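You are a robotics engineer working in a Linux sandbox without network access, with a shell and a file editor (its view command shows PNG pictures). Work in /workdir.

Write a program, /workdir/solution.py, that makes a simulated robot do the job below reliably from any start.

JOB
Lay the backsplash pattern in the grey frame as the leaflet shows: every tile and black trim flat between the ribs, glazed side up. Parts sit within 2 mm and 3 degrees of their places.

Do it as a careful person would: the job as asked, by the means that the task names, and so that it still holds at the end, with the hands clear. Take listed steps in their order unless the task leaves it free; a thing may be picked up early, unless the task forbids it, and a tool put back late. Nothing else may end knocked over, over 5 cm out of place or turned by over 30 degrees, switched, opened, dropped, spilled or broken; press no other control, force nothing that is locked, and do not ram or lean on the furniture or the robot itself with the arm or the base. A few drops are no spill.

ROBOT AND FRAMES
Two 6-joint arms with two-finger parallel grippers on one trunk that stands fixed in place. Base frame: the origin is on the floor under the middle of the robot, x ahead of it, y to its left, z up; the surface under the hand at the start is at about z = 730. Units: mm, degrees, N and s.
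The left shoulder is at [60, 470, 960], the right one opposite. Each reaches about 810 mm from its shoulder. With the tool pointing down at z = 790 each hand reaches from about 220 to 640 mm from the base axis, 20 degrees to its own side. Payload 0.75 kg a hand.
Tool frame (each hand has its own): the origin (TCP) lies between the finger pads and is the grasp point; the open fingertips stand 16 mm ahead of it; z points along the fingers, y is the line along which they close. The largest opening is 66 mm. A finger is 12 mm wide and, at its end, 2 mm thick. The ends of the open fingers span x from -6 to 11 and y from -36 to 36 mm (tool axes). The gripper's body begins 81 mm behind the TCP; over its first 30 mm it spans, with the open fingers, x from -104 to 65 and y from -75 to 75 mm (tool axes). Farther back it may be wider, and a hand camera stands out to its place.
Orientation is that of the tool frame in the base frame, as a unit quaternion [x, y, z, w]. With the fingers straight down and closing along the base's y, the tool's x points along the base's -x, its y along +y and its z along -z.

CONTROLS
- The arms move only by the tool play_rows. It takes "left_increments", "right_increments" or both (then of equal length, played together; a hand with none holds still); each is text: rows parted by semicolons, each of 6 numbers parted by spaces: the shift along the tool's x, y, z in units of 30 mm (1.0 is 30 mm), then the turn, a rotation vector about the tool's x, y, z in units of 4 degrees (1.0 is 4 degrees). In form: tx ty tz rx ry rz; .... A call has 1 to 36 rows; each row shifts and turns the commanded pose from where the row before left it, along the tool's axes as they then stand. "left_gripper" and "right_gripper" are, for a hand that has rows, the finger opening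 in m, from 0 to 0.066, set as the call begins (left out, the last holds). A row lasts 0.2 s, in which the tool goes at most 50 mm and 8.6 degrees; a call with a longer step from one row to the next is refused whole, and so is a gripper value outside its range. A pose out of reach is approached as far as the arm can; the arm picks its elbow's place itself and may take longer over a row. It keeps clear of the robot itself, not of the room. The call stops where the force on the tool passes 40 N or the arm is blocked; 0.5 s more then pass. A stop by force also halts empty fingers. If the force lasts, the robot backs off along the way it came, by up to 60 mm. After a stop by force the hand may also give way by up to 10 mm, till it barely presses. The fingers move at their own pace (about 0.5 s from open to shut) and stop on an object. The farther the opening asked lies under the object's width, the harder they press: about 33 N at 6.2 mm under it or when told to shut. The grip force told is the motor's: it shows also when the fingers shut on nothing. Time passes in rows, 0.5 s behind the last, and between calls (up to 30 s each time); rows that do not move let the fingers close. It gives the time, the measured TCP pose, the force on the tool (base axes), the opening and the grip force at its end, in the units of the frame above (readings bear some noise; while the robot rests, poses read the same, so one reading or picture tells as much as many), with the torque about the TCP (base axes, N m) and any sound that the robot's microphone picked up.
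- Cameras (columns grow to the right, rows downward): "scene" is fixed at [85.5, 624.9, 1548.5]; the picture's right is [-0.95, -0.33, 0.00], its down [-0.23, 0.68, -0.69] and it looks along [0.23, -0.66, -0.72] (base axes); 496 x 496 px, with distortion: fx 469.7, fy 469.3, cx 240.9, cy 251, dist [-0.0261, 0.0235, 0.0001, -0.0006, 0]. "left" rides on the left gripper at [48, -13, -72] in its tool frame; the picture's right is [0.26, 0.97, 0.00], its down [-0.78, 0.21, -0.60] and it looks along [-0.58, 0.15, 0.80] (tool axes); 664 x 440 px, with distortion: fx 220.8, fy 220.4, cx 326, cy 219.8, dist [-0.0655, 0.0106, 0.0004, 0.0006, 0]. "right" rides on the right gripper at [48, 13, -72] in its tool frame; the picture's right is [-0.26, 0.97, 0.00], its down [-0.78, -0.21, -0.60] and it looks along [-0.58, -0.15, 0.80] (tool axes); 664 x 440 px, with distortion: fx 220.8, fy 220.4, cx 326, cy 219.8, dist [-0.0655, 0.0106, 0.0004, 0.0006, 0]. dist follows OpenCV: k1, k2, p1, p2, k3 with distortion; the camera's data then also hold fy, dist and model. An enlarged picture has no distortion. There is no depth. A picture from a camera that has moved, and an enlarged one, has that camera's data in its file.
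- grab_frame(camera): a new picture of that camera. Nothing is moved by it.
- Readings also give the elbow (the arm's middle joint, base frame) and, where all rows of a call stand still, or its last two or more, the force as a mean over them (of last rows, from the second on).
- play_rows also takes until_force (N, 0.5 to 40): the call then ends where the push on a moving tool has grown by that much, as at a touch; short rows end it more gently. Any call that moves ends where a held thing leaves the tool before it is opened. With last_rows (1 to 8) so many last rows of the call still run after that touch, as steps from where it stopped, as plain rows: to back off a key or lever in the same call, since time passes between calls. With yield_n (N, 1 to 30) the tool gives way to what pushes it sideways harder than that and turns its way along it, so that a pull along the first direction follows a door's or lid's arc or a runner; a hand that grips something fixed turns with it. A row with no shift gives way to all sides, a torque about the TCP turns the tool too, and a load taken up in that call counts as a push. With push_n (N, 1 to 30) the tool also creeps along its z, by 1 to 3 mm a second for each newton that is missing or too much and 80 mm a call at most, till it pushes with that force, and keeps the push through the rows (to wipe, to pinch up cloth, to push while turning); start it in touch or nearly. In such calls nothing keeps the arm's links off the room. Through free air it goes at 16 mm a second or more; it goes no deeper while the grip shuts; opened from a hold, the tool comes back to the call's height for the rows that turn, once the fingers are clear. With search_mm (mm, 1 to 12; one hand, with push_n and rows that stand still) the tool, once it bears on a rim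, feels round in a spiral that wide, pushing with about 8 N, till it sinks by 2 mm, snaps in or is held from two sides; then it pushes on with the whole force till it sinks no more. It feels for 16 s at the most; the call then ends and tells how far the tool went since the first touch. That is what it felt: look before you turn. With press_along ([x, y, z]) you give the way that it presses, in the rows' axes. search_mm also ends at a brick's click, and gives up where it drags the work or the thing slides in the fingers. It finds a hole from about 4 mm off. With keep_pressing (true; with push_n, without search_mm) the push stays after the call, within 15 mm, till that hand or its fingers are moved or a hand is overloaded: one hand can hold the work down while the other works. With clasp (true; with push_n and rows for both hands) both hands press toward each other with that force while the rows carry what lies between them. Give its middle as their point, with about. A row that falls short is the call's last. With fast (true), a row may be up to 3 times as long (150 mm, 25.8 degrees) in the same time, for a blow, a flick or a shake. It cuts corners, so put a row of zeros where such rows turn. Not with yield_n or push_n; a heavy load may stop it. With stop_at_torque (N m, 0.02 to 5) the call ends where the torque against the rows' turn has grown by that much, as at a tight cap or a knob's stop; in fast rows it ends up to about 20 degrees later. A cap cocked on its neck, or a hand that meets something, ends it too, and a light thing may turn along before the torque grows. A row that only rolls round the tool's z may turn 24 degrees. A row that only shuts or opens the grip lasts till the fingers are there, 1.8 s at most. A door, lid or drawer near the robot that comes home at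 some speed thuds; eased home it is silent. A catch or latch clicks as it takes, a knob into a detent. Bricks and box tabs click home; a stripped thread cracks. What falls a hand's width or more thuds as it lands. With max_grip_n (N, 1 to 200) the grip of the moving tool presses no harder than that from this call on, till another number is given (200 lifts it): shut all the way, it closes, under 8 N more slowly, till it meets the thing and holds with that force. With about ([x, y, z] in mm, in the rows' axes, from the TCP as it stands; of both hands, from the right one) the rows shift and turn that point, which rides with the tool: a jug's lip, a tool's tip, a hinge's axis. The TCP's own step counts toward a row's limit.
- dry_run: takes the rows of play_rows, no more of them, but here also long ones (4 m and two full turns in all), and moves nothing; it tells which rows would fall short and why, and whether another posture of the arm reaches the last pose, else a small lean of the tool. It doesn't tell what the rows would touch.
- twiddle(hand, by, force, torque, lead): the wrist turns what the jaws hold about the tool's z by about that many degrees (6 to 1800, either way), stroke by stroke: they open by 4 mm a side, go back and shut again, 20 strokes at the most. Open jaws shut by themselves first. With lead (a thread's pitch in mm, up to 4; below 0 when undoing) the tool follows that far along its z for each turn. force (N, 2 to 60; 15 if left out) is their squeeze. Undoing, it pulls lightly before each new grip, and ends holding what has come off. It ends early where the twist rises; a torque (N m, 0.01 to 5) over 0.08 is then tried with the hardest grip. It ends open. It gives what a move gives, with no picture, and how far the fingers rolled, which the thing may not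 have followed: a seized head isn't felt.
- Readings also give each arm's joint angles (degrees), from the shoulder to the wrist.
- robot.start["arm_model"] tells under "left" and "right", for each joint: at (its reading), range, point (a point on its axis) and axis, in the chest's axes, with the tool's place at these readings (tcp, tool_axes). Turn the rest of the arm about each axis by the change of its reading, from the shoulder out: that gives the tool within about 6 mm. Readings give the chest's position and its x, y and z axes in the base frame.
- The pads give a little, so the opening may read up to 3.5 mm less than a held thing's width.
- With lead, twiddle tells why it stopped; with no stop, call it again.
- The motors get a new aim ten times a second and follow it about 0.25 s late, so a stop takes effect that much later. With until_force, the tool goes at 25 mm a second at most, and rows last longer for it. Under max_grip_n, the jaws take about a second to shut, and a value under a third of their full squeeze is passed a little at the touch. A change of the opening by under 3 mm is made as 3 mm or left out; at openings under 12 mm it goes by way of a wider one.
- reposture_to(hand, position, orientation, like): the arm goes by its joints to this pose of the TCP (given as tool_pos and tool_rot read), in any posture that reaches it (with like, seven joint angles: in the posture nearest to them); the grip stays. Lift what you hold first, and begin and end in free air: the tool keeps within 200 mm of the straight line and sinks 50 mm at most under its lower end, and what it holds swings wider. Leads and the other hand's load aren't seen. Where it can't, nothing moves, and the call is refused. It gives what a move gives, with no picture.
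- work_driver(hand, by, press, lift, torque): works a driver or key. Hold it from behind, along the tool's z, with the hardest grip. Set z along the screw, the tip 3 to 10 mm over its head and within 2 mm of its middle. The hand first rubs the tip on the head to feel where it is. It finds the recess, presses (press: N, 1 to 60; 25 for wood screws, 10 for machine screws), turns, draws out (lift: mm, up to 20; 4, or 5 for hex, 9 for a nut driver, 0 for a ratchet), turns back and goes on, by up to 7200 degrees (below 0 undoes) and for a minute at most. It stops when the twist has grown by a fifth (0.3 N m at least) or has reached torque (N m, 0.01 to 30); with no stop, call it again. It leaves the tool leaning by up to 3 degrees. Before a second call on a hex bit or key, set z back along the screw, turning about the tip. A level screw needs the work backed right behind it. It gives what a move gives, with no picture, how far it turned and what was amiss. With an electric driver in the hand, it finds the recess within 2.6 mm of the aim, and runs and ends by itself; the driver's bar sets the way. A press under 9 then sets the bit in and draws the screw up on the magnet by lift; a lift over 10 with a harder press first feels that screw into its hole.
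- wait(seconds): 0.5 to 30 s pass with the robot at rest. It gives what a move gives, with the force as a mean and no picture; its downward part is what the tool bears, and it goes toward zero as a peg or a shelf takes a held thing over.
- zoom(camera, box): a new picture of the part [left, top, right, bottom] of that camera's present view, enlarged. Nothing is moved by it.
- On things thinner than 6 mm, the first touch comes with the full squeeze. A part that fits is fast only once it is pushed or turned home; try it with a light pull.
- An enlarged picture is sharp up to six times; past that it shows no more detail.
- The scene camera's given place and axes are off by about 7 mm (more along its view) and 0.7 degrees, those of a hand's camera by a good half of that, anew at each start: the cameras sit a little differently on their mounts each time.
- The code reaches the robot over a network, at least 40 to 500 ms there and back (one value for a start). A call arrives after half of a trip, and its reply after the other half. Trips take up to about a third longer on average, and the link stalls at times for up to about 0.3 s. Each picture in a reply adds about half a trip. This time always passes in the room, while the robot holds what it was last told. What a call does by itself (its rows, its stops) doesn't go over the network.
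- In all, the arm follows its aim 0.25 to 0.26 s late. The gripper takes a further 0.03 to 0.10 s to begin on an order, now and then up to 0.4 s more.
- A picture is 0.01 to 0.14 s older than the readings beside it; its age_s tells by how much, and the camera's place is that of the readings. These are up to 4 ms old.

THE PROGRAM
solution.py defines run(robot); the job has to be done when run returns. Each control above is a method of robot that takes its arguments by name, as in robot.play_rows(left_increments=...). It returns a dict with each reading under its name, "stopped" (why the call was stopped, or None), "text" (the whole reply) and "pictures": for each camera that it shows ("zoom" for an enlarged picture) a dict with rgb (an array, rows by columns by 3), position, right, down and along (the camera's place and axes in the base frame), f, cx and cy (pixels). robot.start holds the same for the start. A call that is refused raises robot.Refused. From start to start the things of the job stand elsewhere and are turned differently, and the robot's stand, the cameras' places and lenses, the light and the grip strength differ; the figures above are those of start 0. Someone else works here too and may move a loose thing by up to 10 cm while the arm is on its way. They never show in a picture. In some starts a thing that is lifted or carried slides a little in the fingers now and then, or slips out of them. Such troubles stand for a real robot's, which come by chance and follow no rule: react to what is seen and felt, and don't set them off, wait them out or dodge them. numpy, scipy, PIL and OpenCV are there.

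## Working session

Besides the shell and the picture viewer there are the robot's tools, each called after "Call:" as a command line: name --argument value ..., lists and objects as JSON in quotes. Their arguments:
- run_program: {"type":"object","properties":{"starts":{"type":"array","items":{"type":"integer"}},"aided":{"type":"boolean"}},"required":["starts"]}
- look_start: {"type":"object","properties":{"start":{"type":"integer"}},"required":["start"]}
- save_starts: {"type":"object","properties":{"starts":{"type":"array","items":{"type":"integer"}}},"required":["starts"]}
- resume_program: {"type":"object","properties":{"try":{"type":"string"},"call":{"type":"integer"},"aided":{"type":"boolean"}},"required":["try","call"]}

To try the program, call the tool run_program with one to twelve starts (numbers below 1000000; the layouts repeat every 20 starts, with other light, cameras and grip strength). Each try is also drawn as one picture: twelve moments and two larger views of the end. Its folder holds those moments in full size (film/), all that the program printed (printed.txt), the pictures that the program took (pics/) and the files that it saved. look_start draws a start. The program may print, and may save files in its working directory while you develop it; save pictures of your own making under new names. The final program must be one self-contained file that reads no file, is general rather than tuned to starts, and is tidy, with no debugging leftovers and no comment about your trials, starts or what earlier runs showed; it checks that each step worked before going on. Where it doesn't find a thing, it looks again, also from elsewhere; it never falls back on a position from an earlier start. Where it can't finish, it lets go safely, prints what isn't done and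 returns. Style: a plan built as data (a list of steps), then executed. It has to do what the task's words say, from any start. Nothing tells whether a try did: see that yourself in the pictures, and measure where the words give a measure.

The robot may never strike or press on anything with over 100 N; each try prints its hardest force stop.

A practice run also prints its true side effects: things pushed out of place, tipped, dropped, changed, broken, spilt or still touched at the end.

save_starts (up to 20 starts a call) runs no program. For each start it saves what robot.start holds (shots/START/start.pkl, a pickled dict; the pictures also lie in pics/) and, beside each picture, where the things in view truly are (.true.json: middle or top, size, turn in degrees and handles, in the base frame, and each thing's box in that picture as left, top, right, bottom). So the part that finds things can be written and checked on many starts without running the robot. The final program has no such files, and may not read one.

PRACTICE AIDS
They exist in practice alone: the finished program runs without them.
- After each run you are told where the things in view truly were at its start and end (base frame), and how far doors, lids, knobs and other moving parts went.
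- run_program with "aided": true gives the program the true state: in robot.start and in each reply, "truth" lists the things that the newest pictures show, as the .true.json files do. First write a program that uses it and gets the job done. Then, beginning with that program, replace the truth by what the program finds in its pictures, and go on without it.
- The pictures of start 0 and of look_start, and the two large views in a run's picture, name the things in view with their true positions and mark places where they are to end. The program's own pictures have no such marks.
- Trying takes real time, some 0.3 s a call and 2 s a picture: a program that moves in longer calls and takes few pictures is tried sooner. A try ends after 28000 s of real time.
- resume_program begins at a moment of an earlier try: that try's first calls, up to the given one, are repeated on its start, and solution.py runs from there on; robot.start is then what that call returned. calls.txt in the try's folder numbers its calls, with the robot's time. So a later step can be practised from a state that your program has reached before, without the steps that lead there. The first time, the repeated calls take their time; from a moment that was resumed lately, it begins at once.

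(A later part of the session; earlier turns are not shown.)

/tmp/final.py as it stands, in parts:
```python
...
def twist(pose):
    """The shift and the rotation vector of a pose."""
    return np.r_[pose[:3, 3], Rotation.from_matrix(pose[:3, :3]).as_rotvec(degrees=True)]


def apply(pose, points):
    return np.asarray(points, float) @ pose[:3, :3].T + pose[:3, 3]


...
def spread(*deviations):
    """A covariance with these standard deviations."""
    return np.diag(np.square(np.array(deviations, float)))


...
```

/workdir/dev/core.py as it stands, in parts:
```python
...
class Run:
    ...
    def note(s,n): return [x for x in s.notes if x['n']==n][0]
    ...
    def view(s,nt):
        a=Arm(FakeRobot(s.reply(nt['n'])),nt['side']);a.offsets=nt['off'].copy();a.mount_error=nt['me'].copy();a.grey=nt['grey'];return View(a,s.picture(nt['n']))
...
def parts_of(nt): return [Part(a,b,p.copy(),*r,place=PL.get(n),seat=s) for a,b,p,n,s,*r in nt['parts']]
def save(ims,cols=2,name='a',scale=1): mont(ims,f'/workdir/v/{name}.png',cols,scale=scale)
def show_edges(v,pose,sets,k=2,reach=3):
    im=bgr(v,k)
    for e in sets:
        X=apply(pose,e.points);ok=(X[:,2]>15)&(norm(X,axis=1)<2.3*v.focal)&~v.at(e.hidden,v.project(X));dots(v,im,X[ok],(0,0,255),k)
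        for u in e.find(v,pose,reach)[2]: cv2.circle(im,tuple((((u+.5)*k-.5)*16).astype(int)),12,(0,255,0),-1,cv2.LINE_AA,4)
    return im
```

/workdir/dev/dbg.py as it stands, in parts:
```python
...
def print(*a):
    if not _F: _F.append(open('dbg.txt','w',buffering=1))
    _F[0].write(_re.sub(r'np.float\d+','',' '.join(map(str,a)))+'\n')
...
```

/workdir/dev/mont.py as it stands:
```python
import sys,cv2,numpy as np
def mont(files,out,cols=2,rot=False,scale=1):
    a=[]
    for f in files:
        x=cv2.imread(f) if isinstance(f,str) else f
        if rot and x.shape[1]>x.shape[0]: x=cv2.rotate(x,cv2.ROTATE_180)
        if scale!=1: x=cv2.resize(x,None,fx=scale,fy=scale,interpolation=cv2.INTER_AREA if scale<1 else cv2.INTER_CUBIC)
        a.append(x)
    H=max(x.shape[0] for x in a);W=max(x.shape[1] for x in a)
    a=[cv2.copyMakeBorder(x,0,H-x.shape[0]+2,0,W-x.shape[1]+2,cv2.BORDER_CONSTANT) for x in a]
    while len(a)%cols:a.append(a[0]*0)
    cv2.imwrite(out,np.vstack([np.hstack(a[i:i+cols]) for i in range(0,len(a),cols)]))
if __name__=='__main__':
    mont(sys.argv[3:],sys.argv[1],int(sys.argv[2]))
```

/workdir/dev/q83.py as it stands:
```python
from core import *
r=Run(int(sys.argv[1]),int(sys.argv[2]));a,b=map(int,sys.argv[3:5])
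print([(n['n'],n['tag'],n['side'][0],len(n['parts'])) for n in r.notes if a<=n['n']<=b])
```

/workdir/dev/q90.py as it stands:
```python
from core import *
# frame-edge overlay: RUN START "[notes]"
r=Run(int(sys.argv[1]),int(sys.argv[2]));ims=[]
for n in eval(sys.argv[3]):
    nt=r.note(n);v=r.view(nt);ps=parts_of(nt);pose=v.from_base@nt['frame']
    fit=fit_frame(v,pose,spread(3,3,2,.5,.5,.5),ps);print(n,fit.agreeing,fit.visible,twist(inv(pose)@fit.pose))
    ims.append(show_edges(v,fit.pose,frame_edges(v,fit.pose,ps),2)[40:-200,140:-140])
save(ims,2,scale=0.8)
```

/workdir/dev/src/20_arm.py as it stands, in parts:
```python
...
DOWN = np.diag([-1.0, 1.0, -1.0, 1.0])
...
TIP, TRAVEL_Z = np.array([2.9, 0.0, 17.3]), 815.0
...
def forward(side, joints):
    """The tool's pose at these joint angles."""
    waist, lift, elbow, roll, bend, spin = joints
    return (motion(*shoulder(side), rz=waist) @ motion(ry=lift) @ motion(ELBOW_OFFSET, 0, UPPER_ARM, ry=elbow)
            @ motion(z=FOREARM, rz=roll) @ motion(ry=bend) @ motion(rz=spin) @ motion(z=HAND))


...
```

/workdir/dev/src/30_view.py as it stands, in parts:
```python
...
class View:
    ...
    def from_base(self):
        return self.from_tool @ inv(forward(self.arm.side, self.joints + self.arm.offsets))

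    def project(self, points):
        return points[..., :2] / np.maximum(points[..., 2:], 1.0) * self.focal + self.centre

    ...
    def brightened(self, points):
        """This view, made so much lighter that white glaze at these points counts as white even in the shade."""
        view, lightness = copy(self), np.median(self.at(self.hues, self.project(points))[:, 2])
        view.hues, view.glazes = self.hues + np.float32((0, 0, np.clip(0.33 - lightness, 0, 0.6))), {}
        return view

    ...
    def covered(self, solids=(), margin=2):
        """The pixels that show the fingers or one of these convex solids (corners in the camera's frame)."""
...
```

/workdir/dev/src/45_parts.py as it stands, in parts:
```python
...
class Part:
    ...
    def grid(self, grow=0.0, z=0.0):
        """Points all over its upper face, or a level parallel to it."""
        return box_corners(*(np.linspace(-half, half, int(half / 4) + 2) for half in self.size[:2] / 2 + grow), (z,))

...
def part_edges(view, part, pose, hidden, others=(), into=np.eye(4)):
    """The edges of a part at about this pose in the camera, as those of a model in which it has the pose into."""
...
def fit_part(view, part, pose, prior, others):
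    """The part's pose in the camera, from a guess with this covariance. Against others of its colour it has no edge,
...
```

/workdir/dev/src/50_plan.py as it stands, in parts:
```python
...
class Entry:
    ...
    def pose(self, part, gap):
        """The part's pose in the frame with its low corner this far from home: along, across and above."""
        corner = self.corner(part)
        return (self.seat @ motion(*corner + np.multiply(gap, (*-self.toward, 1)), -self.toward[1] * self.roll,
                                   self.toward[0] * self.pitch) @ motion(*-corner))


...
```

View /workdir/v/a.png

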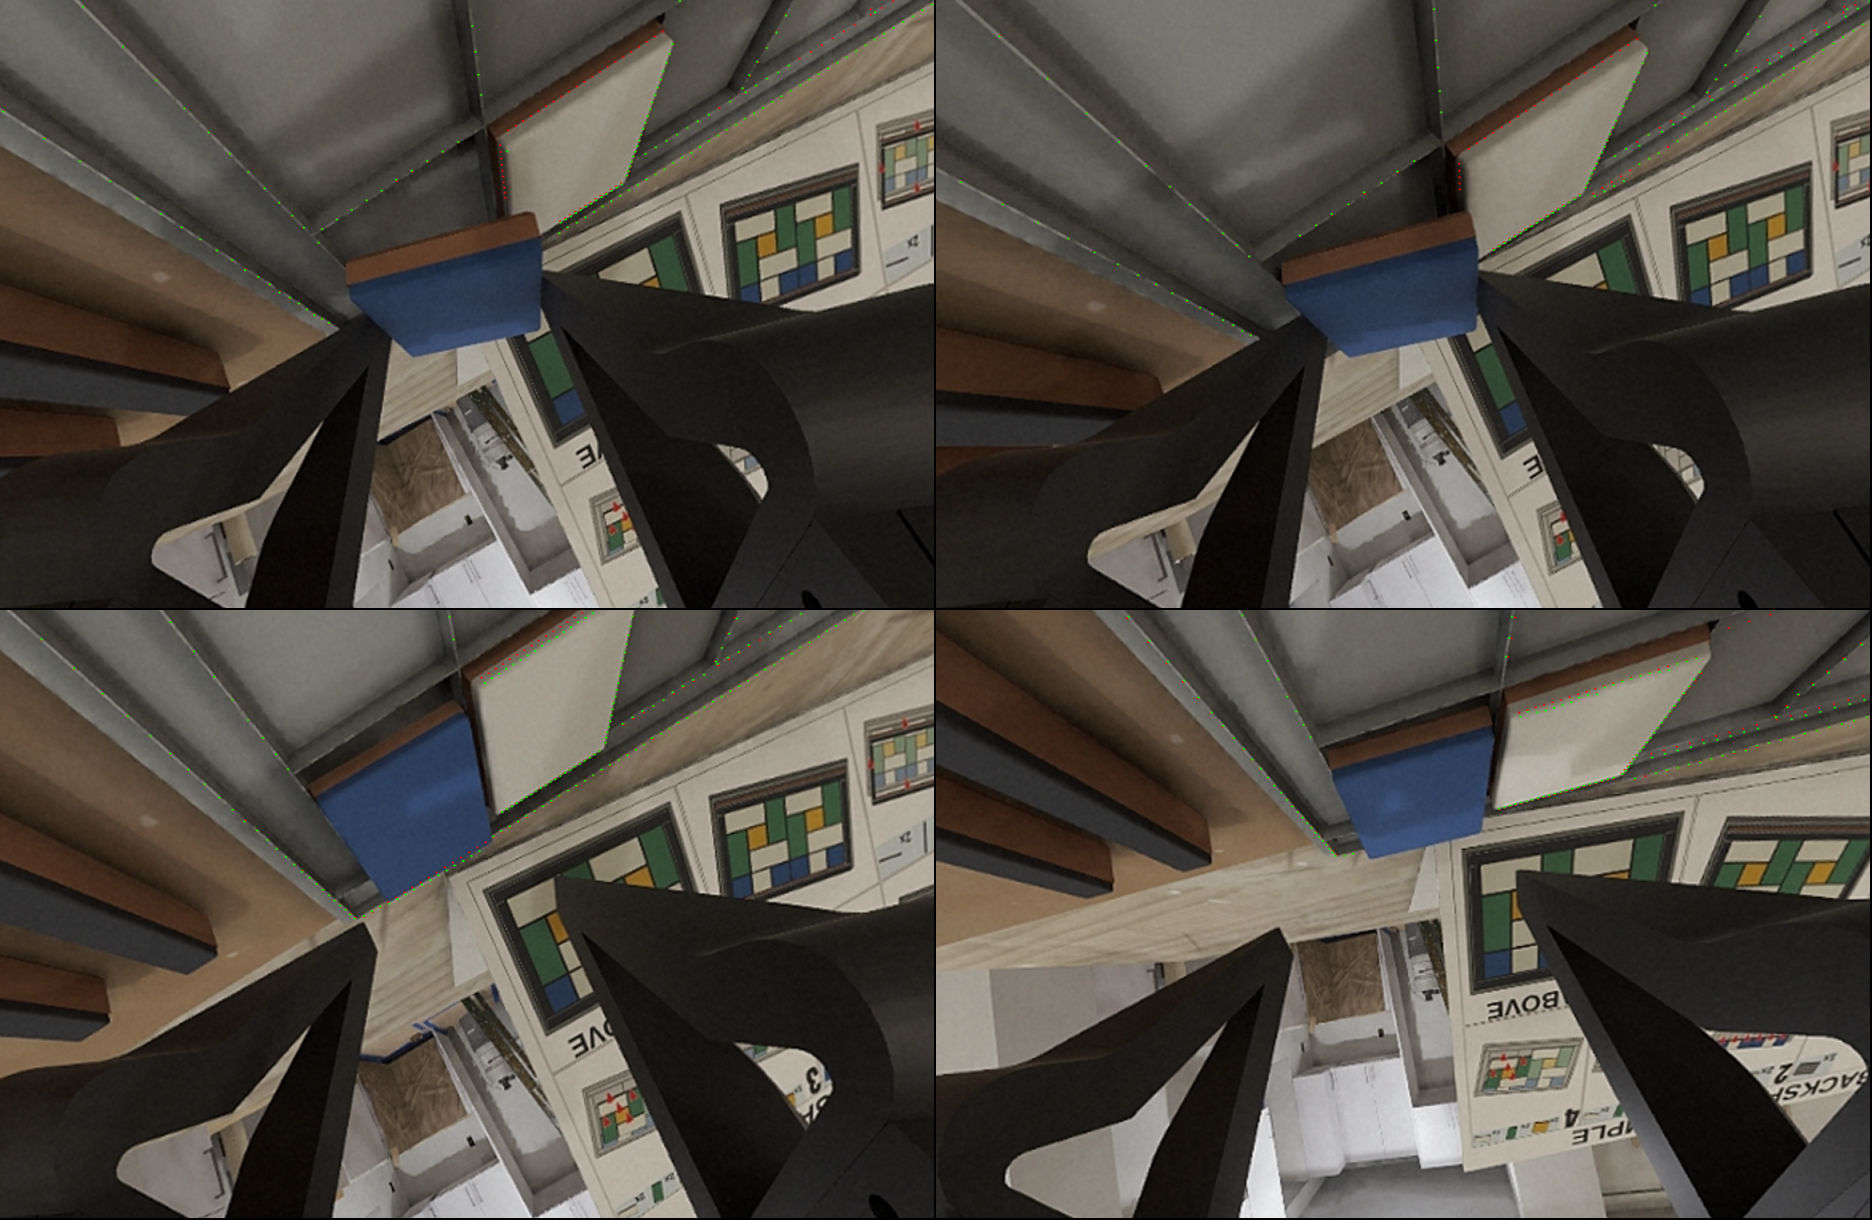

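```bash
cd /workdir/dev; cat dig.py; python3 dig.py 37 | cut -c1-1500
```

```text
import sys,glob,re
for d in sorted(glob.glob(f'/workdir/runs/{int(sys.argv[1]):03d}_start{sys.argv[2] if len(sys.argv)>2 else "*"}')):
    L=open((glob.glob(d+'/dbg.txt')+[d+'/printed.txt'])[0]).read().split('\n');print('==',d.split('/')[-1],[l for l in L if l.startswith('calls')],[l for l in L if l.startswith('checkpoint')][-1:])
    out=[];place=None
    for l in L:
        l=re.sub(r'np.float\d+','',l)
        if l.startswith('   STEP'):
            m=re.match(r'   STEP (.*?) (lay|put_down|stand_up|shove|clear_away) (\w+) (\S+) call (\d+)',l);name=m[1].replace(' tile at row ',' r').replace(', column ','c')
            if name!=place: out.append([name]);place=name
            out[-1].append(f'{m[2]}:{m[3][0]}@{m[5]}')
        elif l.startswith('   [stopped]'): out and out[-1].append('SLIP!' if 'held thing' in l else 'STOP!')
        elif l and not l.startswith(('   ','checkpoint','calls')): (out[-1] if out else print(l) or []).append('<'+('drop' if 'INJECTED' in l else 'slip' if 'held thing' in l or 'on its way: stopped in row' in l and 'force' not in l else l[l.find(':')+1:][:60].strip())+'>' if not l.startswith('Could') else '<<'+l[:100]+'>>')
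    for o in out:
        acts=[a.split(':')[0] for a in o[1:]]
        normal=(['lay'],['put_down','lay']) if 'trim' not in o[0] else (['lay','shove'],['put_down','lay','shove'])
        if acts not in normal: print('  ',' '.join(o))
== 037_start2020 ['calls 995 real s 2227 robot s 1328.1'] ['checkpoint 2 call 363']
   blue square r1c1 lay:r@79 <the frame is no longer where it was seen> lay:r@103 <the frame is no longer where it was seen> lay:r@125 <the frame is no longer where it was seen> lay:r@147 <the part is no longer where it was seen> lay:r@160 <the frame is no longer where it was seen> lay:r@182 <the frame is no longer where it was seen> lay:r@204 <the frame is no longer where it was seen> lay:l@229
   green long r2c3 lay:l@363 lay:r@414 SLIP! <slip> lay:r@444 lay:r@499 lay:r@531 lay:r@574 lay:r@621 lay:r@649 lay:r@681 lay:l@724 lay:r@770 lay:r@820 lay:l@851 SLIP! <slip> lay:l@874 lay:l@917 lay:l@950 <<Could not lay the green long tile at row 2, column 3 the left arm stopped on its way: stopped in row>>
== 037_start2022 ['calls 1953 real s 3926 robot s 3510.5'] ['checkpoint 17 call 1951']
   blue square r1c3 put_down:r@127 lay:l@141 <drop> lay:l@174
   white square r1c2 put_down:r@197 <drop> put_down:r@222 lay:l@236
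   far trim lay:l@579 <drop> lay:r@619 <the part is not where it should be> shove:r@1311 stand_up:l@1321 STOP! <the fingers did not come down beside the part> shove:l@1647 stand_up:l@1660 lay:l@1688 shove:l@1711
   left trim lay:l@1721 <drop> put_down:r@1749 lay:l@1764 shove:l@1791
   right trim lay:l@1805 <the part is not where it should be> lay:r@1821 shove:r@1847
== 037_start2024 ['calls 993 real s 1928 robot s 1531.6'] ['checkpoint 17 call 991']
   blue square r1c4 put_down:r@94 lay:l@110 <drop> lay:l@133
   blue square r1c1 put_down:r@239 <drop> put_down:l@264 lay:l@281
   green long r2c3 lay:l@300 <drop> lay:l@322
   yellow square r3c2 put_down:r@387 <drop> lay:l@411
   yellow square r3c5 lay:r@520 <drop> lay:r@545
   white long r4c5 lay:l@610 SLIP! <slip> lay:l@630
   far trim lay:l@651 <drop> lay:l@677 shove:l@701
   left trim put_down:r@713 lay:l@730 SLIP! <slip> lay:l@754 shove:l@780
   right trim lay:r@790 <drop> stand_up:r@817 lay:l@843 shove:r@867
   near trim lay:l@880 <drop> lay:l@905 shove:l@927
== 037_start2026 ['calls 941 real s 1854 robot s 1453.0'] ['checkpoint 17 call 939']
   green long r2c3 lay:l@198 SLIP! <slip> lay:r@223
   green long r3c4 put_down:l@366 lay:r@380 <drop> lay:r@405
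   green long r2c6 put_down:l@450 <drop> put_down:l@475 SLIP! <slip> put_down:l@502 lay:r@516
   far trim lay:r@565 <drop> lay:r@594 SLIP! <slip> lay:r@615 shove:r@637
   left trim lay:r@651 <drop> lay:r@675 shove:l@699
   right trim lay:r@714 SLIP! <slip> stand_up:r@738 <drop> stand_up:r@762 lay:r@790 shove:r@823
== 037_start2027 ['calls 177 real s 425 robot s 329.5'] ['checkpoint 1 call 35']
   blue square r1c6 lay:r@73 <<Could not lay the far row of tiles no part for the blue square tile at row 1, column 6 is within rea>>
== 037_start2028 ['calls 2521 real s 4883 robot s 4820.9'] ['checkpoint 14 call 690']
   white square r1c2 put_down:r@126 <drop> put_down:r@150 lay:l@166
   far trim put_down:r@478 <drop> shove:l@508 <the part is not where it should be> stand_up:r@530 lay:l@559 shove:l@583
   left trim put_down:r@593 <the part is not where it should be> put_down:r@609 <drop> put_down:r@637 lay:l@653 shove:l@678
   right trim put_down:l@690 <the part is not where it should be> shove:r@796 lay:r@808 <drop> lay:l@1389 <the part is no longer where it was seen> lay:l@1404 <the part is no longer where it was seen> stand_up:r@1427 <the fingers did not come down beside the part> lay:l@2020 <the part is no longer where it was seen> lay:l@2035 <the part is no longer where it was seen> put_down:l@2050 <the fingers did not get hold of the part> put_down:l@2125 <the fingers did not get hold of the part> put_down:l@2172 SLIP! <slip> put_down:l@2249 <the fingers did not get hold of the part> put_down:l@2290 <the fingers did not come down beside the part> put_down:l@2340 <the fingers did not get hold of the part> SLIP! <<Could not lay the right trim the fingers did not get hold of the part>>
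== 037_start2030 ['calls 1554 real s 3059 robot s 2830.2'] ['checkpoint 15 call 864']
   white square r1c5 lay:r@29 <drop> lay:r@53
   blue square r1c4 lay:r@97 STOP! <the fingers did not come down beside the part> lay:r@119
   blue square r1c3 put_down:r@141 <the fingers did not come down beside the part> put_down:r@161 lay:l@175
   yellow square r3c5 lay:r@440 <drop> lay:r@465
   white long r4c5 lay:l@533 SLIP! <slip> lay:l@555 <drop> lay:l@577
   far trim lay:l@597 <drop> lay:l@627 shove:l@649
   left trim put_down:r@661 <drop> put_down:r@690 lay:l@704 shove:l@733
   right trim lay:r@743 <the part is not where it should be> lay:r@761 <drop> put_down:r@791 SLIP! <slip> lay:r@828 shove:r@854
   near trim put_down:l@864 <drop> <<Could not lay the near trim no part for the near trim is within reach>>
== 037_start2031 ['calls 1219 real s 2662 robot s 1775.5'] ['checkpoint 13 call 647']
   white square r1c5 lay:r@79 <drop> lay:r@103
   white long r2c1 lay:l@302 <drop> lay:l@324
   yellow square r3c5 lay:r@479 <drop> lay:r@506
   white long r4c5 lay:l@565 <drop> lay:l@588
   left trim lay:l@647 <drop> lay:l@685 lay:l@721 lay:l@759 lay:l@793 lay:l@827 lay:l@863 lay:l@905 lay:l@939 lay:l@977 lay:l@1013 lay:l@1047 lay:l@1081 lay:l@1115 lay:l@1149 lay:l@1183 <<Could not lay the left trim the left arm stopped on its way: INJECTED drop>>
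== 037_start2034 ['calls 1256 real s 2533 robot s 2006.0'] ['checkpoint 13 call 1185']
   blue square r1c4 lay:r@39 shove:l@66
   white square r1c5 lay:r@79 SLIP! <slip> lay:r@103 shove:r@143
   blue square r1c6 lay:r@197 shove:r@227
   blue square r1c1 put_down:r@284 <drop> put_down:r@309 lay:l@325
   white long r2c1 lay:l@390 <the part is no longer where it was seen> lay:l@405
   yellow square r3c2 lay:r@427 <drop>
   white long r4c2 lay:l@485 SLIP! <slip> lay:l@506
   white long r2c4 lay:l@527 <drop> lay:l@549
   green long r2c6 put_down:l@678 <drop> put_down:l@703 lay:r@719
   far trim put_down:l@792 <the part is no longer where it was seen> shove:l@1135 lay:l@1145 shove:l@1171
   left trim lay:l@1185 <drop> <<Could not lay the left trim no part for the left trim is within reach>>
== 037_start2037 ['calls 60 real s 142 robot s 137.9'] []
Could not find the frame the views of the frame do not agree
```

```bash
cd /workdir/runs; grep -v "grasp miss" 037_start2034/dbg.txt | cut -c1-200 | awk '/checkpoint 1 /{f=1} f' | head -120; head -8 037_start2034/dbg.txt
```

```text
checkpoint 1 call 39
   STEP blue square tile at row 1, column 4 lay right 31/0/0/5.0 call 39 (array([-1, -1]), 21, 0, (3.5))
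   part 84 84 moved [ 4.03 -3.98  0.2   0.05 -0.92 -0.16] 197.0
   part 84 84 moved [ 0.36 -0.17 -0.32 -0.21 -0.15 -0.04] 175.0
   held 58 58 moved [-3.25  0.09  1.96  0.02  0.09  0.2 ] 44.0
   held 58 58 moved [-0.18  0.05  0.18  0.04 -0.03  0.05] 44.0
   frame right 139 179 moved [ 0.02 -1.63  1.76 -0.03 -0.35 -0.49]
   gap above [ 4.54  2.21 10.17]
   held 58 58 moved [-0.23 -0.04  0.03  0.13 -0.06  0.04] 44.0
   frame right 148 170 moved [ 1.7  -0.34  0.08 -0.22 -0.15  0.52]
   gap landed [2.81 3.27 2.62] [ 0.43 -0.69 -0.28] [-0.07 -0.39 -0.8  -0.14 -0.05  0.19]
   gap [1.21 1.37 2.51] aimed [-0.19  0.27  0.8 ] [ 0.5  -0.45  0.41] [-0.18 -1.98 -0.74  0.34  0.62 -0.28]
   gap [0.62 0.72 2.38] aimed [-0.7 -0.7  0. ] [ 0.37 -0.31  0.35] [-0.18 -1.87 -0.26  0.01  0.4  -0.19]
   gap [0.5  0.81 2.23] aimed [-0.7 -0.7 -0.8] [ 0.46 -0.52  0.05] [-0.25 -0.25 -0.41  0.57  0.43 -0.34]
   gap [0.4  0.78 2.14] aimed [-0.2 -1.5  0.8] [ 0.2  -0.49  0.59] [-0.39 -0.24 -0.46  0.63  0.52 -0.34]
   held 58 58 moved [-0.14  0.03  0.08  0.07  0.03  0.06] 44.0
   frame right 139 178 moved [ 0.75  0.28 -0.02 -0.19 -0.1   0.2 ]
   gap seated [0.15 0.41 2.15]
   frame right 229 233 moved [ 0.42  0.09 -0.18 -0.11 -0.19  0.13]
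   locate square [((3.0), 84, 84, 0)] [ 3.51  0.56  2.49 -0.06 -7.9   0.69]
   SEAT blue square tile at row 1, column 4 [4.28 0.83 5.45] [ 3.8   0.56  2.31 -0.06 -7.9   0.68] [0.54 0.43 0.61 1.11 0.65 0.54] TRUE [5. 0. 3.] yaw 1 tilt 7 frame [505.0, 40.0] -90.0
   frame right 274 302 moved [ 0.05  0.01 -0.15 -0.21 -0.01  0.02]
   locate square [((3.0), 84, 84, 0)] [ 3.27  0.84  2.77 -0.27 -7.86  0.38]
   frame right 236 276 moved [ 0.19 -0.27  0.63 -0.22  0.07 -0.01]
   locate square [((3.0), 84, 84, 0)] [-0.18  0.31  0.07  0.01 -0.13 -0.07]
   SEAT blue square tile at row 1, column 4 [4.02 0.69 5.4 ] [ 3.64  0.51  2.17 -0.24 -7.99  0.44] [0.6  0.43 0.49 0.65 0.39 0.45] TRUE [5. 0. 3.] yaw 1 tilt 7 frame [505.0, 40.0] -90.0
   STEP blue square tile at row 1, column 4 shove left 30/-24/40.1/7.0 call 66 -7.887957092119336
   frame left 147 159 moved [ 1.24  1.56 -0.22 -0.03 -0.05 -0.1 ]
   shoved [-3.24  6.17  2.83] [-0.53 -2.35  0.13  0.1  -0.47 -0.36]
   frame left 294 316 moved [-0.08  0.71 -0.1  -0.11 -0.1  -0.16]
   locate square [((3.0), 84, 84, 0)] [-1.39  0.59 -0.08 -0.01 -1.29 -0.04]
   frame left 222 298 moved [ 0.06  0.53 -0.24  0.04 -0.41 -0.16]
   locate square [((3.0), 84, 84, 0)] [-0.36  0.08 -0.23 -0.16  0.32 -0.03]
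   SEAT blue square tile at row 1, column 4 [1.54 0.42 0.87] [-1.54  0.42 -0.42 -0.17 -0.97  0.  ] [0.61 0.43 0.42 0.57 0.34 0.47] TRUE [-1.  0.  0.] yaw 0 tilt 0 frame [505.0, 40.0] -90.0
   STEP white square tile at row 1, column 5 lay right 27/0/0/5.0 call 79 (array([-1, -1]), 13, 0, (3.5))
   part 84 84 moved [-1.   -3.65 -0.51  0.15 -0.76 -0.53] 250.0
   part 84 84 moved [ 0.09 -0.15 -0.5   0.09 -0.26  0.08] 219.0
   held 43 57 moved [-2.21  0.23  1.1  -0.37 -0.94 -0.18] 44.2
   [stopped] stopped in row 1 (right hand): the held thing left the tool; the commanded pose is now the measured one
white square tile at row 1, column 5: the right arm stopped on its way: stopped in row 1 (right hand): the held thing left the tool; the commanded pose is now the measured one
   frame left 626 731 moved [-1.38 -1.04  0.31  0.15 -0.07  0.03]
   locate square [((3.0), 84, 84, 0)] [-0.39 -0.17 -0.41 -0.   -0.01 -0.04]
   frame right 0 0 moved [-0.  0. -0. -0.  0.  0.]
   locate square [((3.0), 84, 84, 0)] [-1.36  0.72 -0.7  -0.    0.01 -0.15]
   frame right 0 0 moved [ 0.  0.  0.  0. -0.  0.]
   locate square [((3.0), 84, 84, 0)] [-0.41 -0.01  0.59  0.06  0.77 -0.04]
      found white square 0 [ 577.52 -367.02  753.48   -1.18    0.13  176.75]
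   survey missing {} 20
   STEP white square tile at row 1, column 5 lay right 27/0/0/5.0 call 103 (array([-1, -1]), 13, 0, (3.5))
   frame right 0 0 moved [ 0.  0.  0. -0.  0. -0.]
   part 84 84 moved [ 0.13 -0.03  0.02  0.34 -0.21  0.26] 226.0
   frame right 0 0 moved [ 0.  0.  0.  0. -0. -0.]
   part 84 84 moved [ 0.07 -0.34 -0.63 -0.13 -0.2  -0.1 ] 203.0
   held 34 58 moved [-2.19  0.16  1.72 -0.57 -0.42 -0.08] 44.0
   held 39 61 moved [-1.07  0.05 -1.52  0.18 -1.06 -0.15] 44.0
   frame right 246 255 moved [-0.11  0.2  -0.46  0.04 -0.07 -0.01]
   gap above [ 5.14  1.24 10.3 ]
   held 40 61 moved [ 0.12  0.   -0.24  0.07  0.09 -0.04] 44.0
   frame right 239 242 moved [ 0.06  0.17 -0.34  0.03 -0.07  0.02]
   gap landed [6.18 3.21 5.58] [ 0.51 -0.36 -0.02] [ 0.08 -0.19 -0.45 -0.06 -0.32  0.37]
   gap [6.29 3.   5.39] aimed [3.5 2.  0.8] [-0.01 -0.68  0.38] [-0.03 -0.3   0.33 -0.09 -0.06  0.26]
   gap [5.36 3.42 2.72] aimed [3.5 2.  0. ] [ 0.39 -0.54  0.67] [-0.14 -0.11 -0.44  0.17  0.51  0.63]
   gap [2.74 0.18 2.99] aimed [ 1.96 -1.18  0.4 ] [ 0.32 -0.68  0.44] [-0.28 -1.91 -0.83  0.01  0.63 -0.15]
   gap [1.96 0.14 2.93] aimed [-0.46 -0.2  -0.4 ] [ 0.47 -0.54 -0.37] [ 0.11 -0.18 -0.85  0.4   0.31 -0.42]
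   gap [2.17 0.23 2.61] aimed [-0.8 -0.2 -1.2] [ 0.38 -0.61  0.09] [ 0.13 -0.16 -0.1   0.34  0.41 -0.25]
   gap [2.18 0.23 2.46] aimed [-1.6 -0.2 -2. ] [ 0.47 -0.7   0.23] [ 0.2  -0.12 -0.1   0.28  0.56  0.3 ]
   gap [-3.12  0.44  2.47] aimed [-2.4 -0.2  0.8] [ 0.19 -0.28 -0.22] [-0.12 -2.02 -0.62  0.52  0.29 -0.53]
   gap above [5.27 0.18 8.01]
   held 41 62 moved [-0.43 -0.03 -0.61 -0.23 -1.11  0.17] 44.0
   frame right 236 242 moved [ 0.    0.17  0.02  0.02 -0.04  0.  ]
   gap landed [3.86 0.6  1.76] [-0.52 -1.2   0.68] [ 0.09  0.13 -0.61  0.24 -0.27  0.19]
   gap [0.01 0.5  1.96] aimed [ 0.86 -0.7   0.8 ] [-0.05  0.09  0.39] [-0.24 -2.23 -0.13 -0.02  0.03  0.06]
   held 42 62 moved [ 0.08  0.04 -0.03 -0.19 -0.89  0.05] 44.0
   frame right 234 239 moved [-0.07 -0.02 -0.34  0.01 -0.05  0.01]
   gap seated [0.38 0.64 1.97]
   frame right 260 286 moved [-0.36  0.   -0.2  -0.   -0.04  0.05]
   locate square [((3.0), 84, 84, 0)] [ 2.51 -0.95  2.53 -0.02 -7.34 -1.33]
   SEAT white square tile at row 1, column 5 [3.21 1.48 5.48] [ 2.5  -0.95  2.58 -0.02 -7.34 -1.33] [0.54 0.44 0.67 1.28 0.76 0.57] TRUE [ 4. -1.  3.] yaw -1 tilt 7 frame [505.0, 40.0] -90.0
   frame right 290 308 moved [-0.13 -0.24 -0.14 -0.01 -0.09 -0.04]
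   locate square [((2.89), 84, 84, 0)] [ 2.27 -0.95  2.52 -0.3  -7.41 -1.53]
   frame right 201 256 moved [ 1.44 -0.95  1.33  0.28 -0.19 -0.4 ]
   locate square [((3.0), 84, 84, 0)] [-0.86  0.21 -1.04 -0.17 -0.78  0.09]
   SEAT white square tile at row 1, column 5 [2.5  0.8  5.34] [ 1.66 -0.22  1.98 -0.49 -8.19 -1.5 ] [0.58 0.43 0.46 0.7  0.41 0.43] TRUE [ 4. -1.  3.] yaw -1 tilt 7 frame [505.0, 40.0] -90.0
   STEP white square tile at row 1, column 5 shove right 30/24/40.1/7.0 call 143 -5.913891467473263
   frame right 117 128 moved [ 0.16  0.11  0.18 -0.1   0.02  0.11]
   shoved [-1.06 -0.68  0.42] [ 0.15 -2.49 -0.14  0.16 -0.38 -0.46]
   frame right 297 305 moved [-0.89  0.14 -0.85 -0.09 -0.01  0.06]
   locate square [((3.0), 84, 84, 0)] [-0.74 -0.14 -0.02 -0.33 -0.99 -0.65]
   frame right 233 270 moved [ 0.05 -0.66  0.56  0.17  0.01 -0.18]
   locate square [((2.98), 84, 84, 0)] [-0.56  0.47 -0.76 -0.18 -0.15  0.14]
   SEAT white square tile at row 1, column 5 [1.38 0.84 1.2 ] [-1.17  0.63 -0.56 -0.51 -1.14 -0.53] [0.62 0.43 0.43 0.61 0.37 0.45] TRUE [0. 0. 0.] yaw 0 tilt 0 frame [505.0, 40.0] -90.0
   STEP blue square tile at row 1, column 3 put_down right 8/0/-12/8.0 call 155 
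   part 84 84 moved [-3.57 -2.32 -2.99  0.23 -0.46 -0.61] 198.0
   part 84 84 moved [-0.02 -0.16  0.25  0.05 -0.39 -0.  ] 221.0
   held 60 60 moved [-1.93  0.11  2.21 -0.03 -0.93  0.25] 44.0
   held 60 60 moved [-0.01 -0.1   0.03  0.04 -0.16  0.  ] 44.0
   frame right 362 382 moved [-0.55  0.94 -2.26  0.11  0.01 -0.13]
   STEP blue square tile at row 1, column 3 lay left 22/0/0/5.0 call 171 (array([-1,  1]), 13, 0, (3.5))
   frame left 347 365 moved [ 0.12  0.36 -0.71  0.01  0.02  0.01]
   part 84 84 moved [-0.65  2.06 -0.16 -0.32 -1.18  0.05] 273.0
   frame left 310 333 moved [ 0.38  0.02 -0.23  0.05 -0.08 -0.07]
   part 84 84 moved [-0.07  0.12 -0.2   0.12 -0.18 -0.  ] 258.0
   held 63 63 moved [-0.57  0.35  0.05  0.05  0.05 -0.15] 44.0
   held 60 61 moved [-0.16 -0.09  0.13 -0.22  0.22 -0.04] 44.0
   frame left 284 292 moved [ 0.18  0.2   0.46 -0.2  -0.08 -0.  ]
   gap above [2.48 2.33 7.51]
   held 58 58 moved [ 0.08  0.12 -0.16  0.07  0.07 -0.07] 44.0
   frame left 246 257 moved [ 0.07 -0.02  0.3  -0.14 -0.07 -0.03]
   gap landed [4.38 2.46 3.17] [-0.02  0.    0.07] [ 0.23 -0.9  -0.71 -0.17 -0.54  0.46]
   gap [ 1.41 -1.84  2.23] aimed [ 1.38 -0.54  0.8 ] [ 0.36 -0.09 -0.1 ] [ 0.24 -2.55 -0.6  -0.66 -0.38  0.52]
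   gap [-0.46 -2.36  2.25] aimed [-0.7 -1.5  0.8] [0.09 0.1  0.13] [-0.11 -2.65 -0.36 -0.31 -0.5   0.33]
   held 58 58 moved [ 0.05  0.03 -0.03  0.05 -0.24 -0.05] 44.0
   frame left 244 252 moved [-0.05  0.23 -0.14 -0.08 -0.02 -0.08]
   gap seated [-0.32 -2.27  2.38]
   frame left 314 331 moved [-0.29  0.07  0.04 -0.05  0.01  0.01]
   locate square [((3.0), 64, 64, 0)] [-0.66  0.22 -0.46 -0.28 -1.26 -0.53]
   SEAT blue square tile at row 1, column 3 [0.88 0.43 1.01] [-0.66  0.22 -0.41 -0.28 -1.26 -0.53] [1.01 0.49 1.48 1.31 1.26 0.7 ] TRUE [0. 0. 0.] yaw 0 tilt 0 frame [505.0, 40.0] -90.0
   STEP blue square tile at row 1, column 6 lay right 16/0/0/5.0 call 197 (array([-1, -1]), 13, 0, (3.5))
   part 84 84 moved [-8.58 -8.03 -2.16  0.29 -0.48 -0.72] 299.0
   part 84 84 moved [-0.39 -0.23  0.2   0.09 -0.35  0.16] 258.0
   frame left 520 562 moved [-2.5  -4.21 -3.23  2.01 -0.64  0.04]
   frame left 512 564 moved [-0.33 -0.62  0.23 -0.22 -0.06  0.02]
   frame left 472 483 moved [ 0.81  0.5  -0.29  0.05  0.09  0.03]
   frame right 548 588 moved [-1.7   1.71 -4.73 -0.53 -0.49  0.83]
   frame right 531 556 moved [-0.72  2.43  1.01  0.24 -0.11 -0.03]
   frame right 524 540 moved [ 1.82 -1.85 -0.67 -0.25  0.12 -0.23]
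   frame left 511 569 moved [-0.35 -0.42  0.18 -0.   -0.05 -0.04]
   board [510.63  40.58] frame [511.41  39.01] [0.76, 0.75]
```

```bash
cd /workdir/dev; python3 q83.py 37 2034 39 66; cat q52.py; cat > q91.py <<'E'
from core import *
# held part overlay, free fit: RUN START "[notes]"
r=Run(int(sys.argv[1]),int(sys.argv[2]));ims=[]
for n in eval(sys.argv[3]):
    nt=r.note(n);v=r.view(nt);ps=parts_of(nt);tip=apply(forward(v.arm.side,v.joints+v.arm.offsets),TIP)
    p=min((p for p in ps if not p.place),key=lambda p:norm(p.pose[:3,3]-tip));pose=v.from_base@p.pose
    vv=v.brightened(apply(pose,p.grid(-8))) if p.colour=='white' else v
    fit=fit_part(vv,p,pose,spread(3,3,3,1.2,1.2,2),[o for o in ps if o is not p]);print(n,nt['tag'],v.opening,fit.agreeing,fit.visible,twist(inv(pose)@fit.pose),'in tool',twist(inv(v.from_tool)@fit.pose@DOWN),'me',nt['me'],np.sqrt(np.diag(inv(fit.information+1e-6*np.eye(6)))))
    im=show_edges(vv,fit.pose,list(part_edges(vv,p,fit.pose,v.covered())),5,3);c=(v.project(fit.pose[None,:3,3])[0]*5).astype(int);ims.append(im[max(0,c[1]-300):c[1]+260,c[0]-380:c[0]+380])
save(ims,2)
E
```

```text
[(39, 'at', 'r', 15), (41, 'pick', 'r', 20), (43, 'pick', 'r', 20), (47, 'lifted', 'r', 20), (49, 'hover', 'r', 20), (54, 'landed', 'r', 20), (59, 'seated', 'r', 20), (62, 'laid', 'r', 20), (64, 'at', 'r', 20), (66, 'at', 'r', 20)]
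from core import *
r=Run(int(sys.argv[1]),int(sys.argv[2]));ims=[]
for n in eval(sys.argv[3]):
    nt=r.note(n);v=r.view(nt);ps=parts_of(nt)
    i=int(sys.argv[4]) if len(sys.argv)>4 else max(range(len(ps)),key=lambda i:(ps[i].stray and not ps[i].place))
    p=ps[i];print(n,nt['tag'],p.kind,twist(p.pose))
    ims.append(show_part(v,p,v.from_base@p.pose,others=ps,crop=False,k=1.5 if 0 else 2)[100:800,200:1250])
save(ims,2,scale=0.75)
```

```bash
cd /workdir/dev; python3 q91.py 37 2034 "[41,43,47,54]"
```

```text
41 pick 59.0 84 84 [ 4.06 -3.98  0.17  0.04 -1.01 -0.16] in tool [16.33 -1.62 40.72 -0.11 29.81 -0.37] me [-2.97 -2.89  8.37 -0.06 -0.8  -0.01] [0.26 0.08 0.28 0.5  0.29 0.3 ]
43 pick 59.0 84 84 [ 0.37 -0.17 -0.33 -0.26 -0.16 -0.07] in tool [ 7.38  0.48 20.66  0.23 30.43  0.21] me [-2.97 -2.89  8.37 -0.06 -0.8  -0.01] [0.25 0.07 0.2  0.4  0.23 0.3 ]
47 lifted 44.0 58 58 [-0.94 -0.86  0.28  0.21  0.32  0.29] in tool [ 5.4   0.14 10.12 -0.29 31.44 -0.34] me [-2.97 -2.89  8.37 -0.06 -0.8  -0.01] [0.34 0.12 0.24 0.41 0.23 0.42]
54 landed 44.0 58 58 [ 2.53 -1.1  -1.38  0.33 -0.03  0.22] in tool [ 5.64  0.14  9.75 -0.61 31.32 -0.4 ] me [-3.13 -2.83  8.41 -0.01 -0.75 -0.01] [0.33 0.12 0.24 0.42 0.23 0.42]
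```

View /workdir/v/a.png

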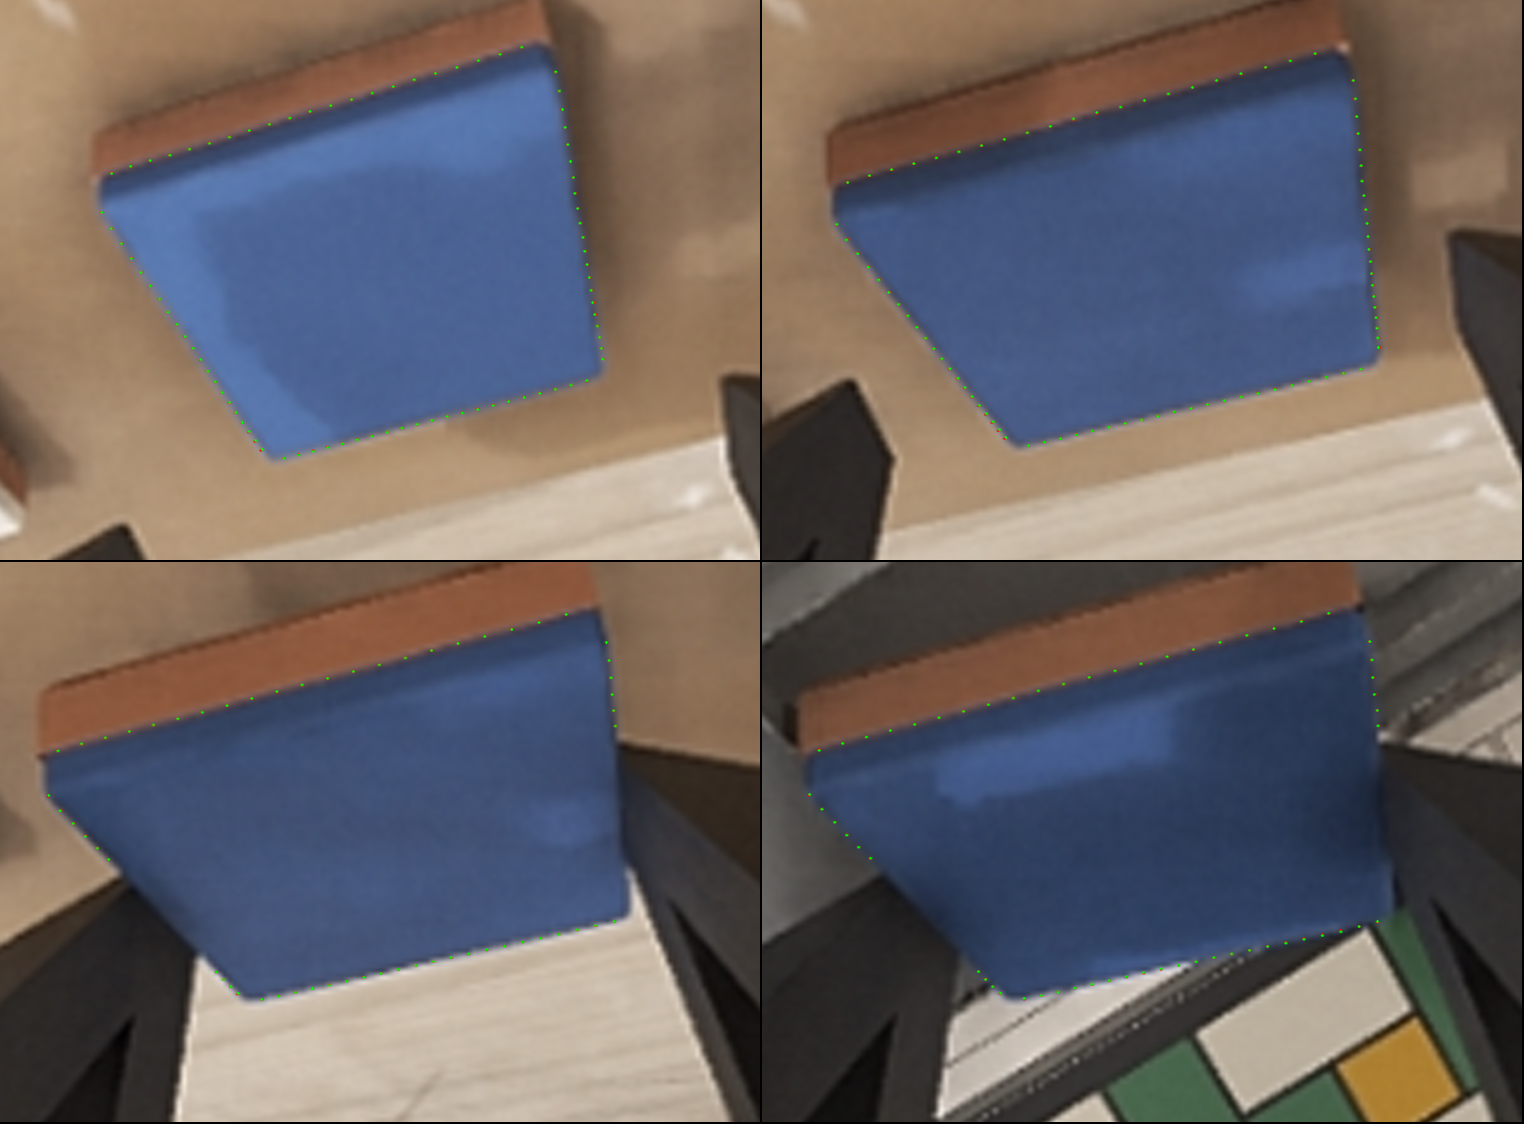

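```bash
cd /workdir/dev; python3 q90.py 37 2034 "[49,54,59,62]"
```

```text
49 145 177 [-1.11 -1.27  0.92 -0.11 -1.12 -0.83]
54 147 170 [ 1.74 -0.33 -0.09 -0.26 -0.29  0.54]
59 133 178 [ 0.78  0.29 -0.12 -0.21 -0.18  0.21]
62 229 233 [ 0.42  0.03 -0.36 -0.11 -0.3   0.16]
```

View /workdir/v/a.png

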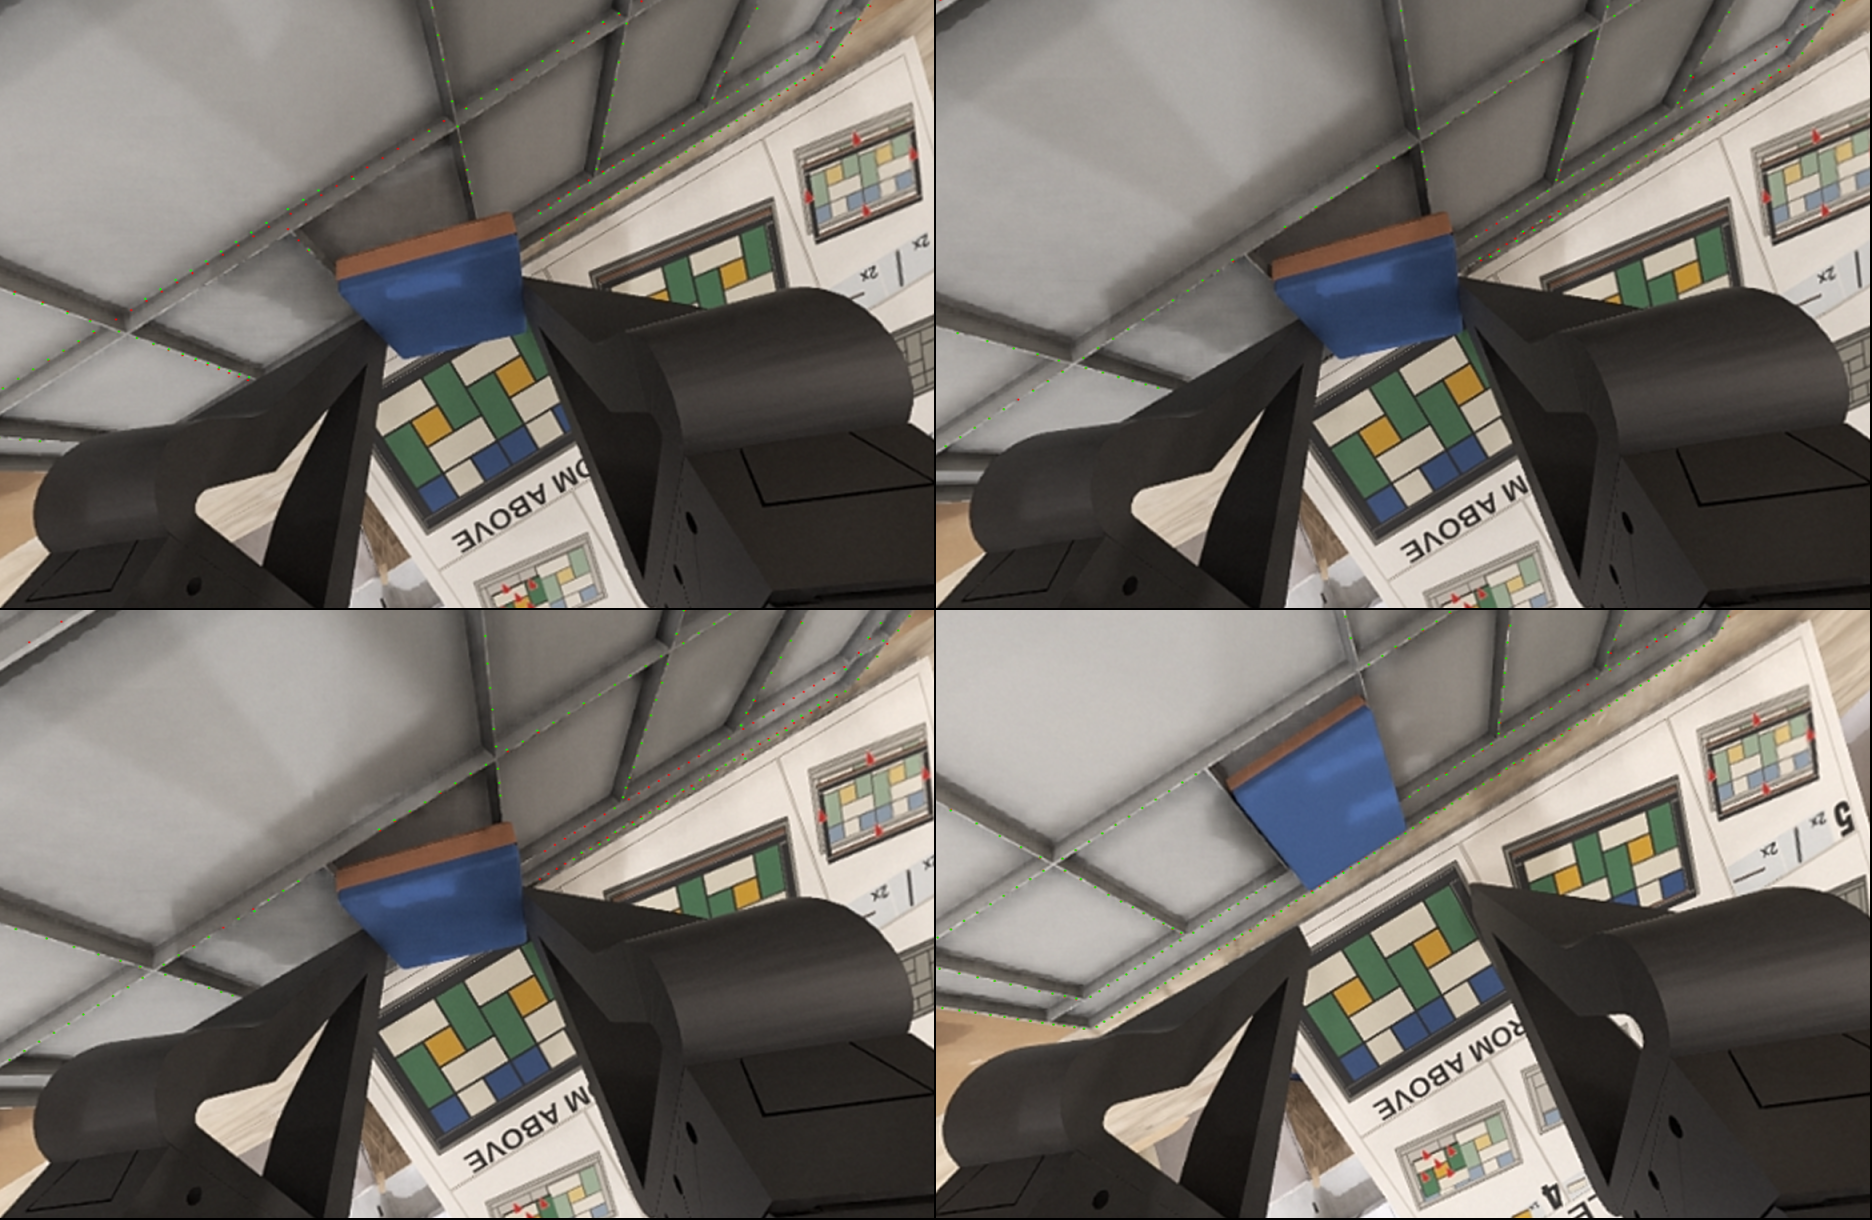

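```bash
cd /workdir/dev; cat > q92.py <<'E'
from core import *
ims=[]
for a in sys.argv[1:]:
    n,s,c,x,y=map(int,a.split(':'));r=Run(n,s);nt=[x_ for x_ in r.notes if x_['n']>=c][0];v=r.view(nt)
    g=v.rgb[y-45:y+45,x-75:x+75];g=np.clip((g-np.percentile(g,1))/(np.percentile(g,97)-np.percentile(g,1))*230,0,255)
    ims.append(cv2.resize(g[...,::-1].astype(np.uint8),None,fx=5,fy=5,interpolation=cv2.INTER_NEAREST))
save(ims,2)
E
python3 q92.py 37:2034:54:260:110 37:2034:49:170:200 37:2027:89:330:110 37:2027:105:370:70 37:2020:91:560:150 37:2030:47:300:100
```

```text
(no output)
```

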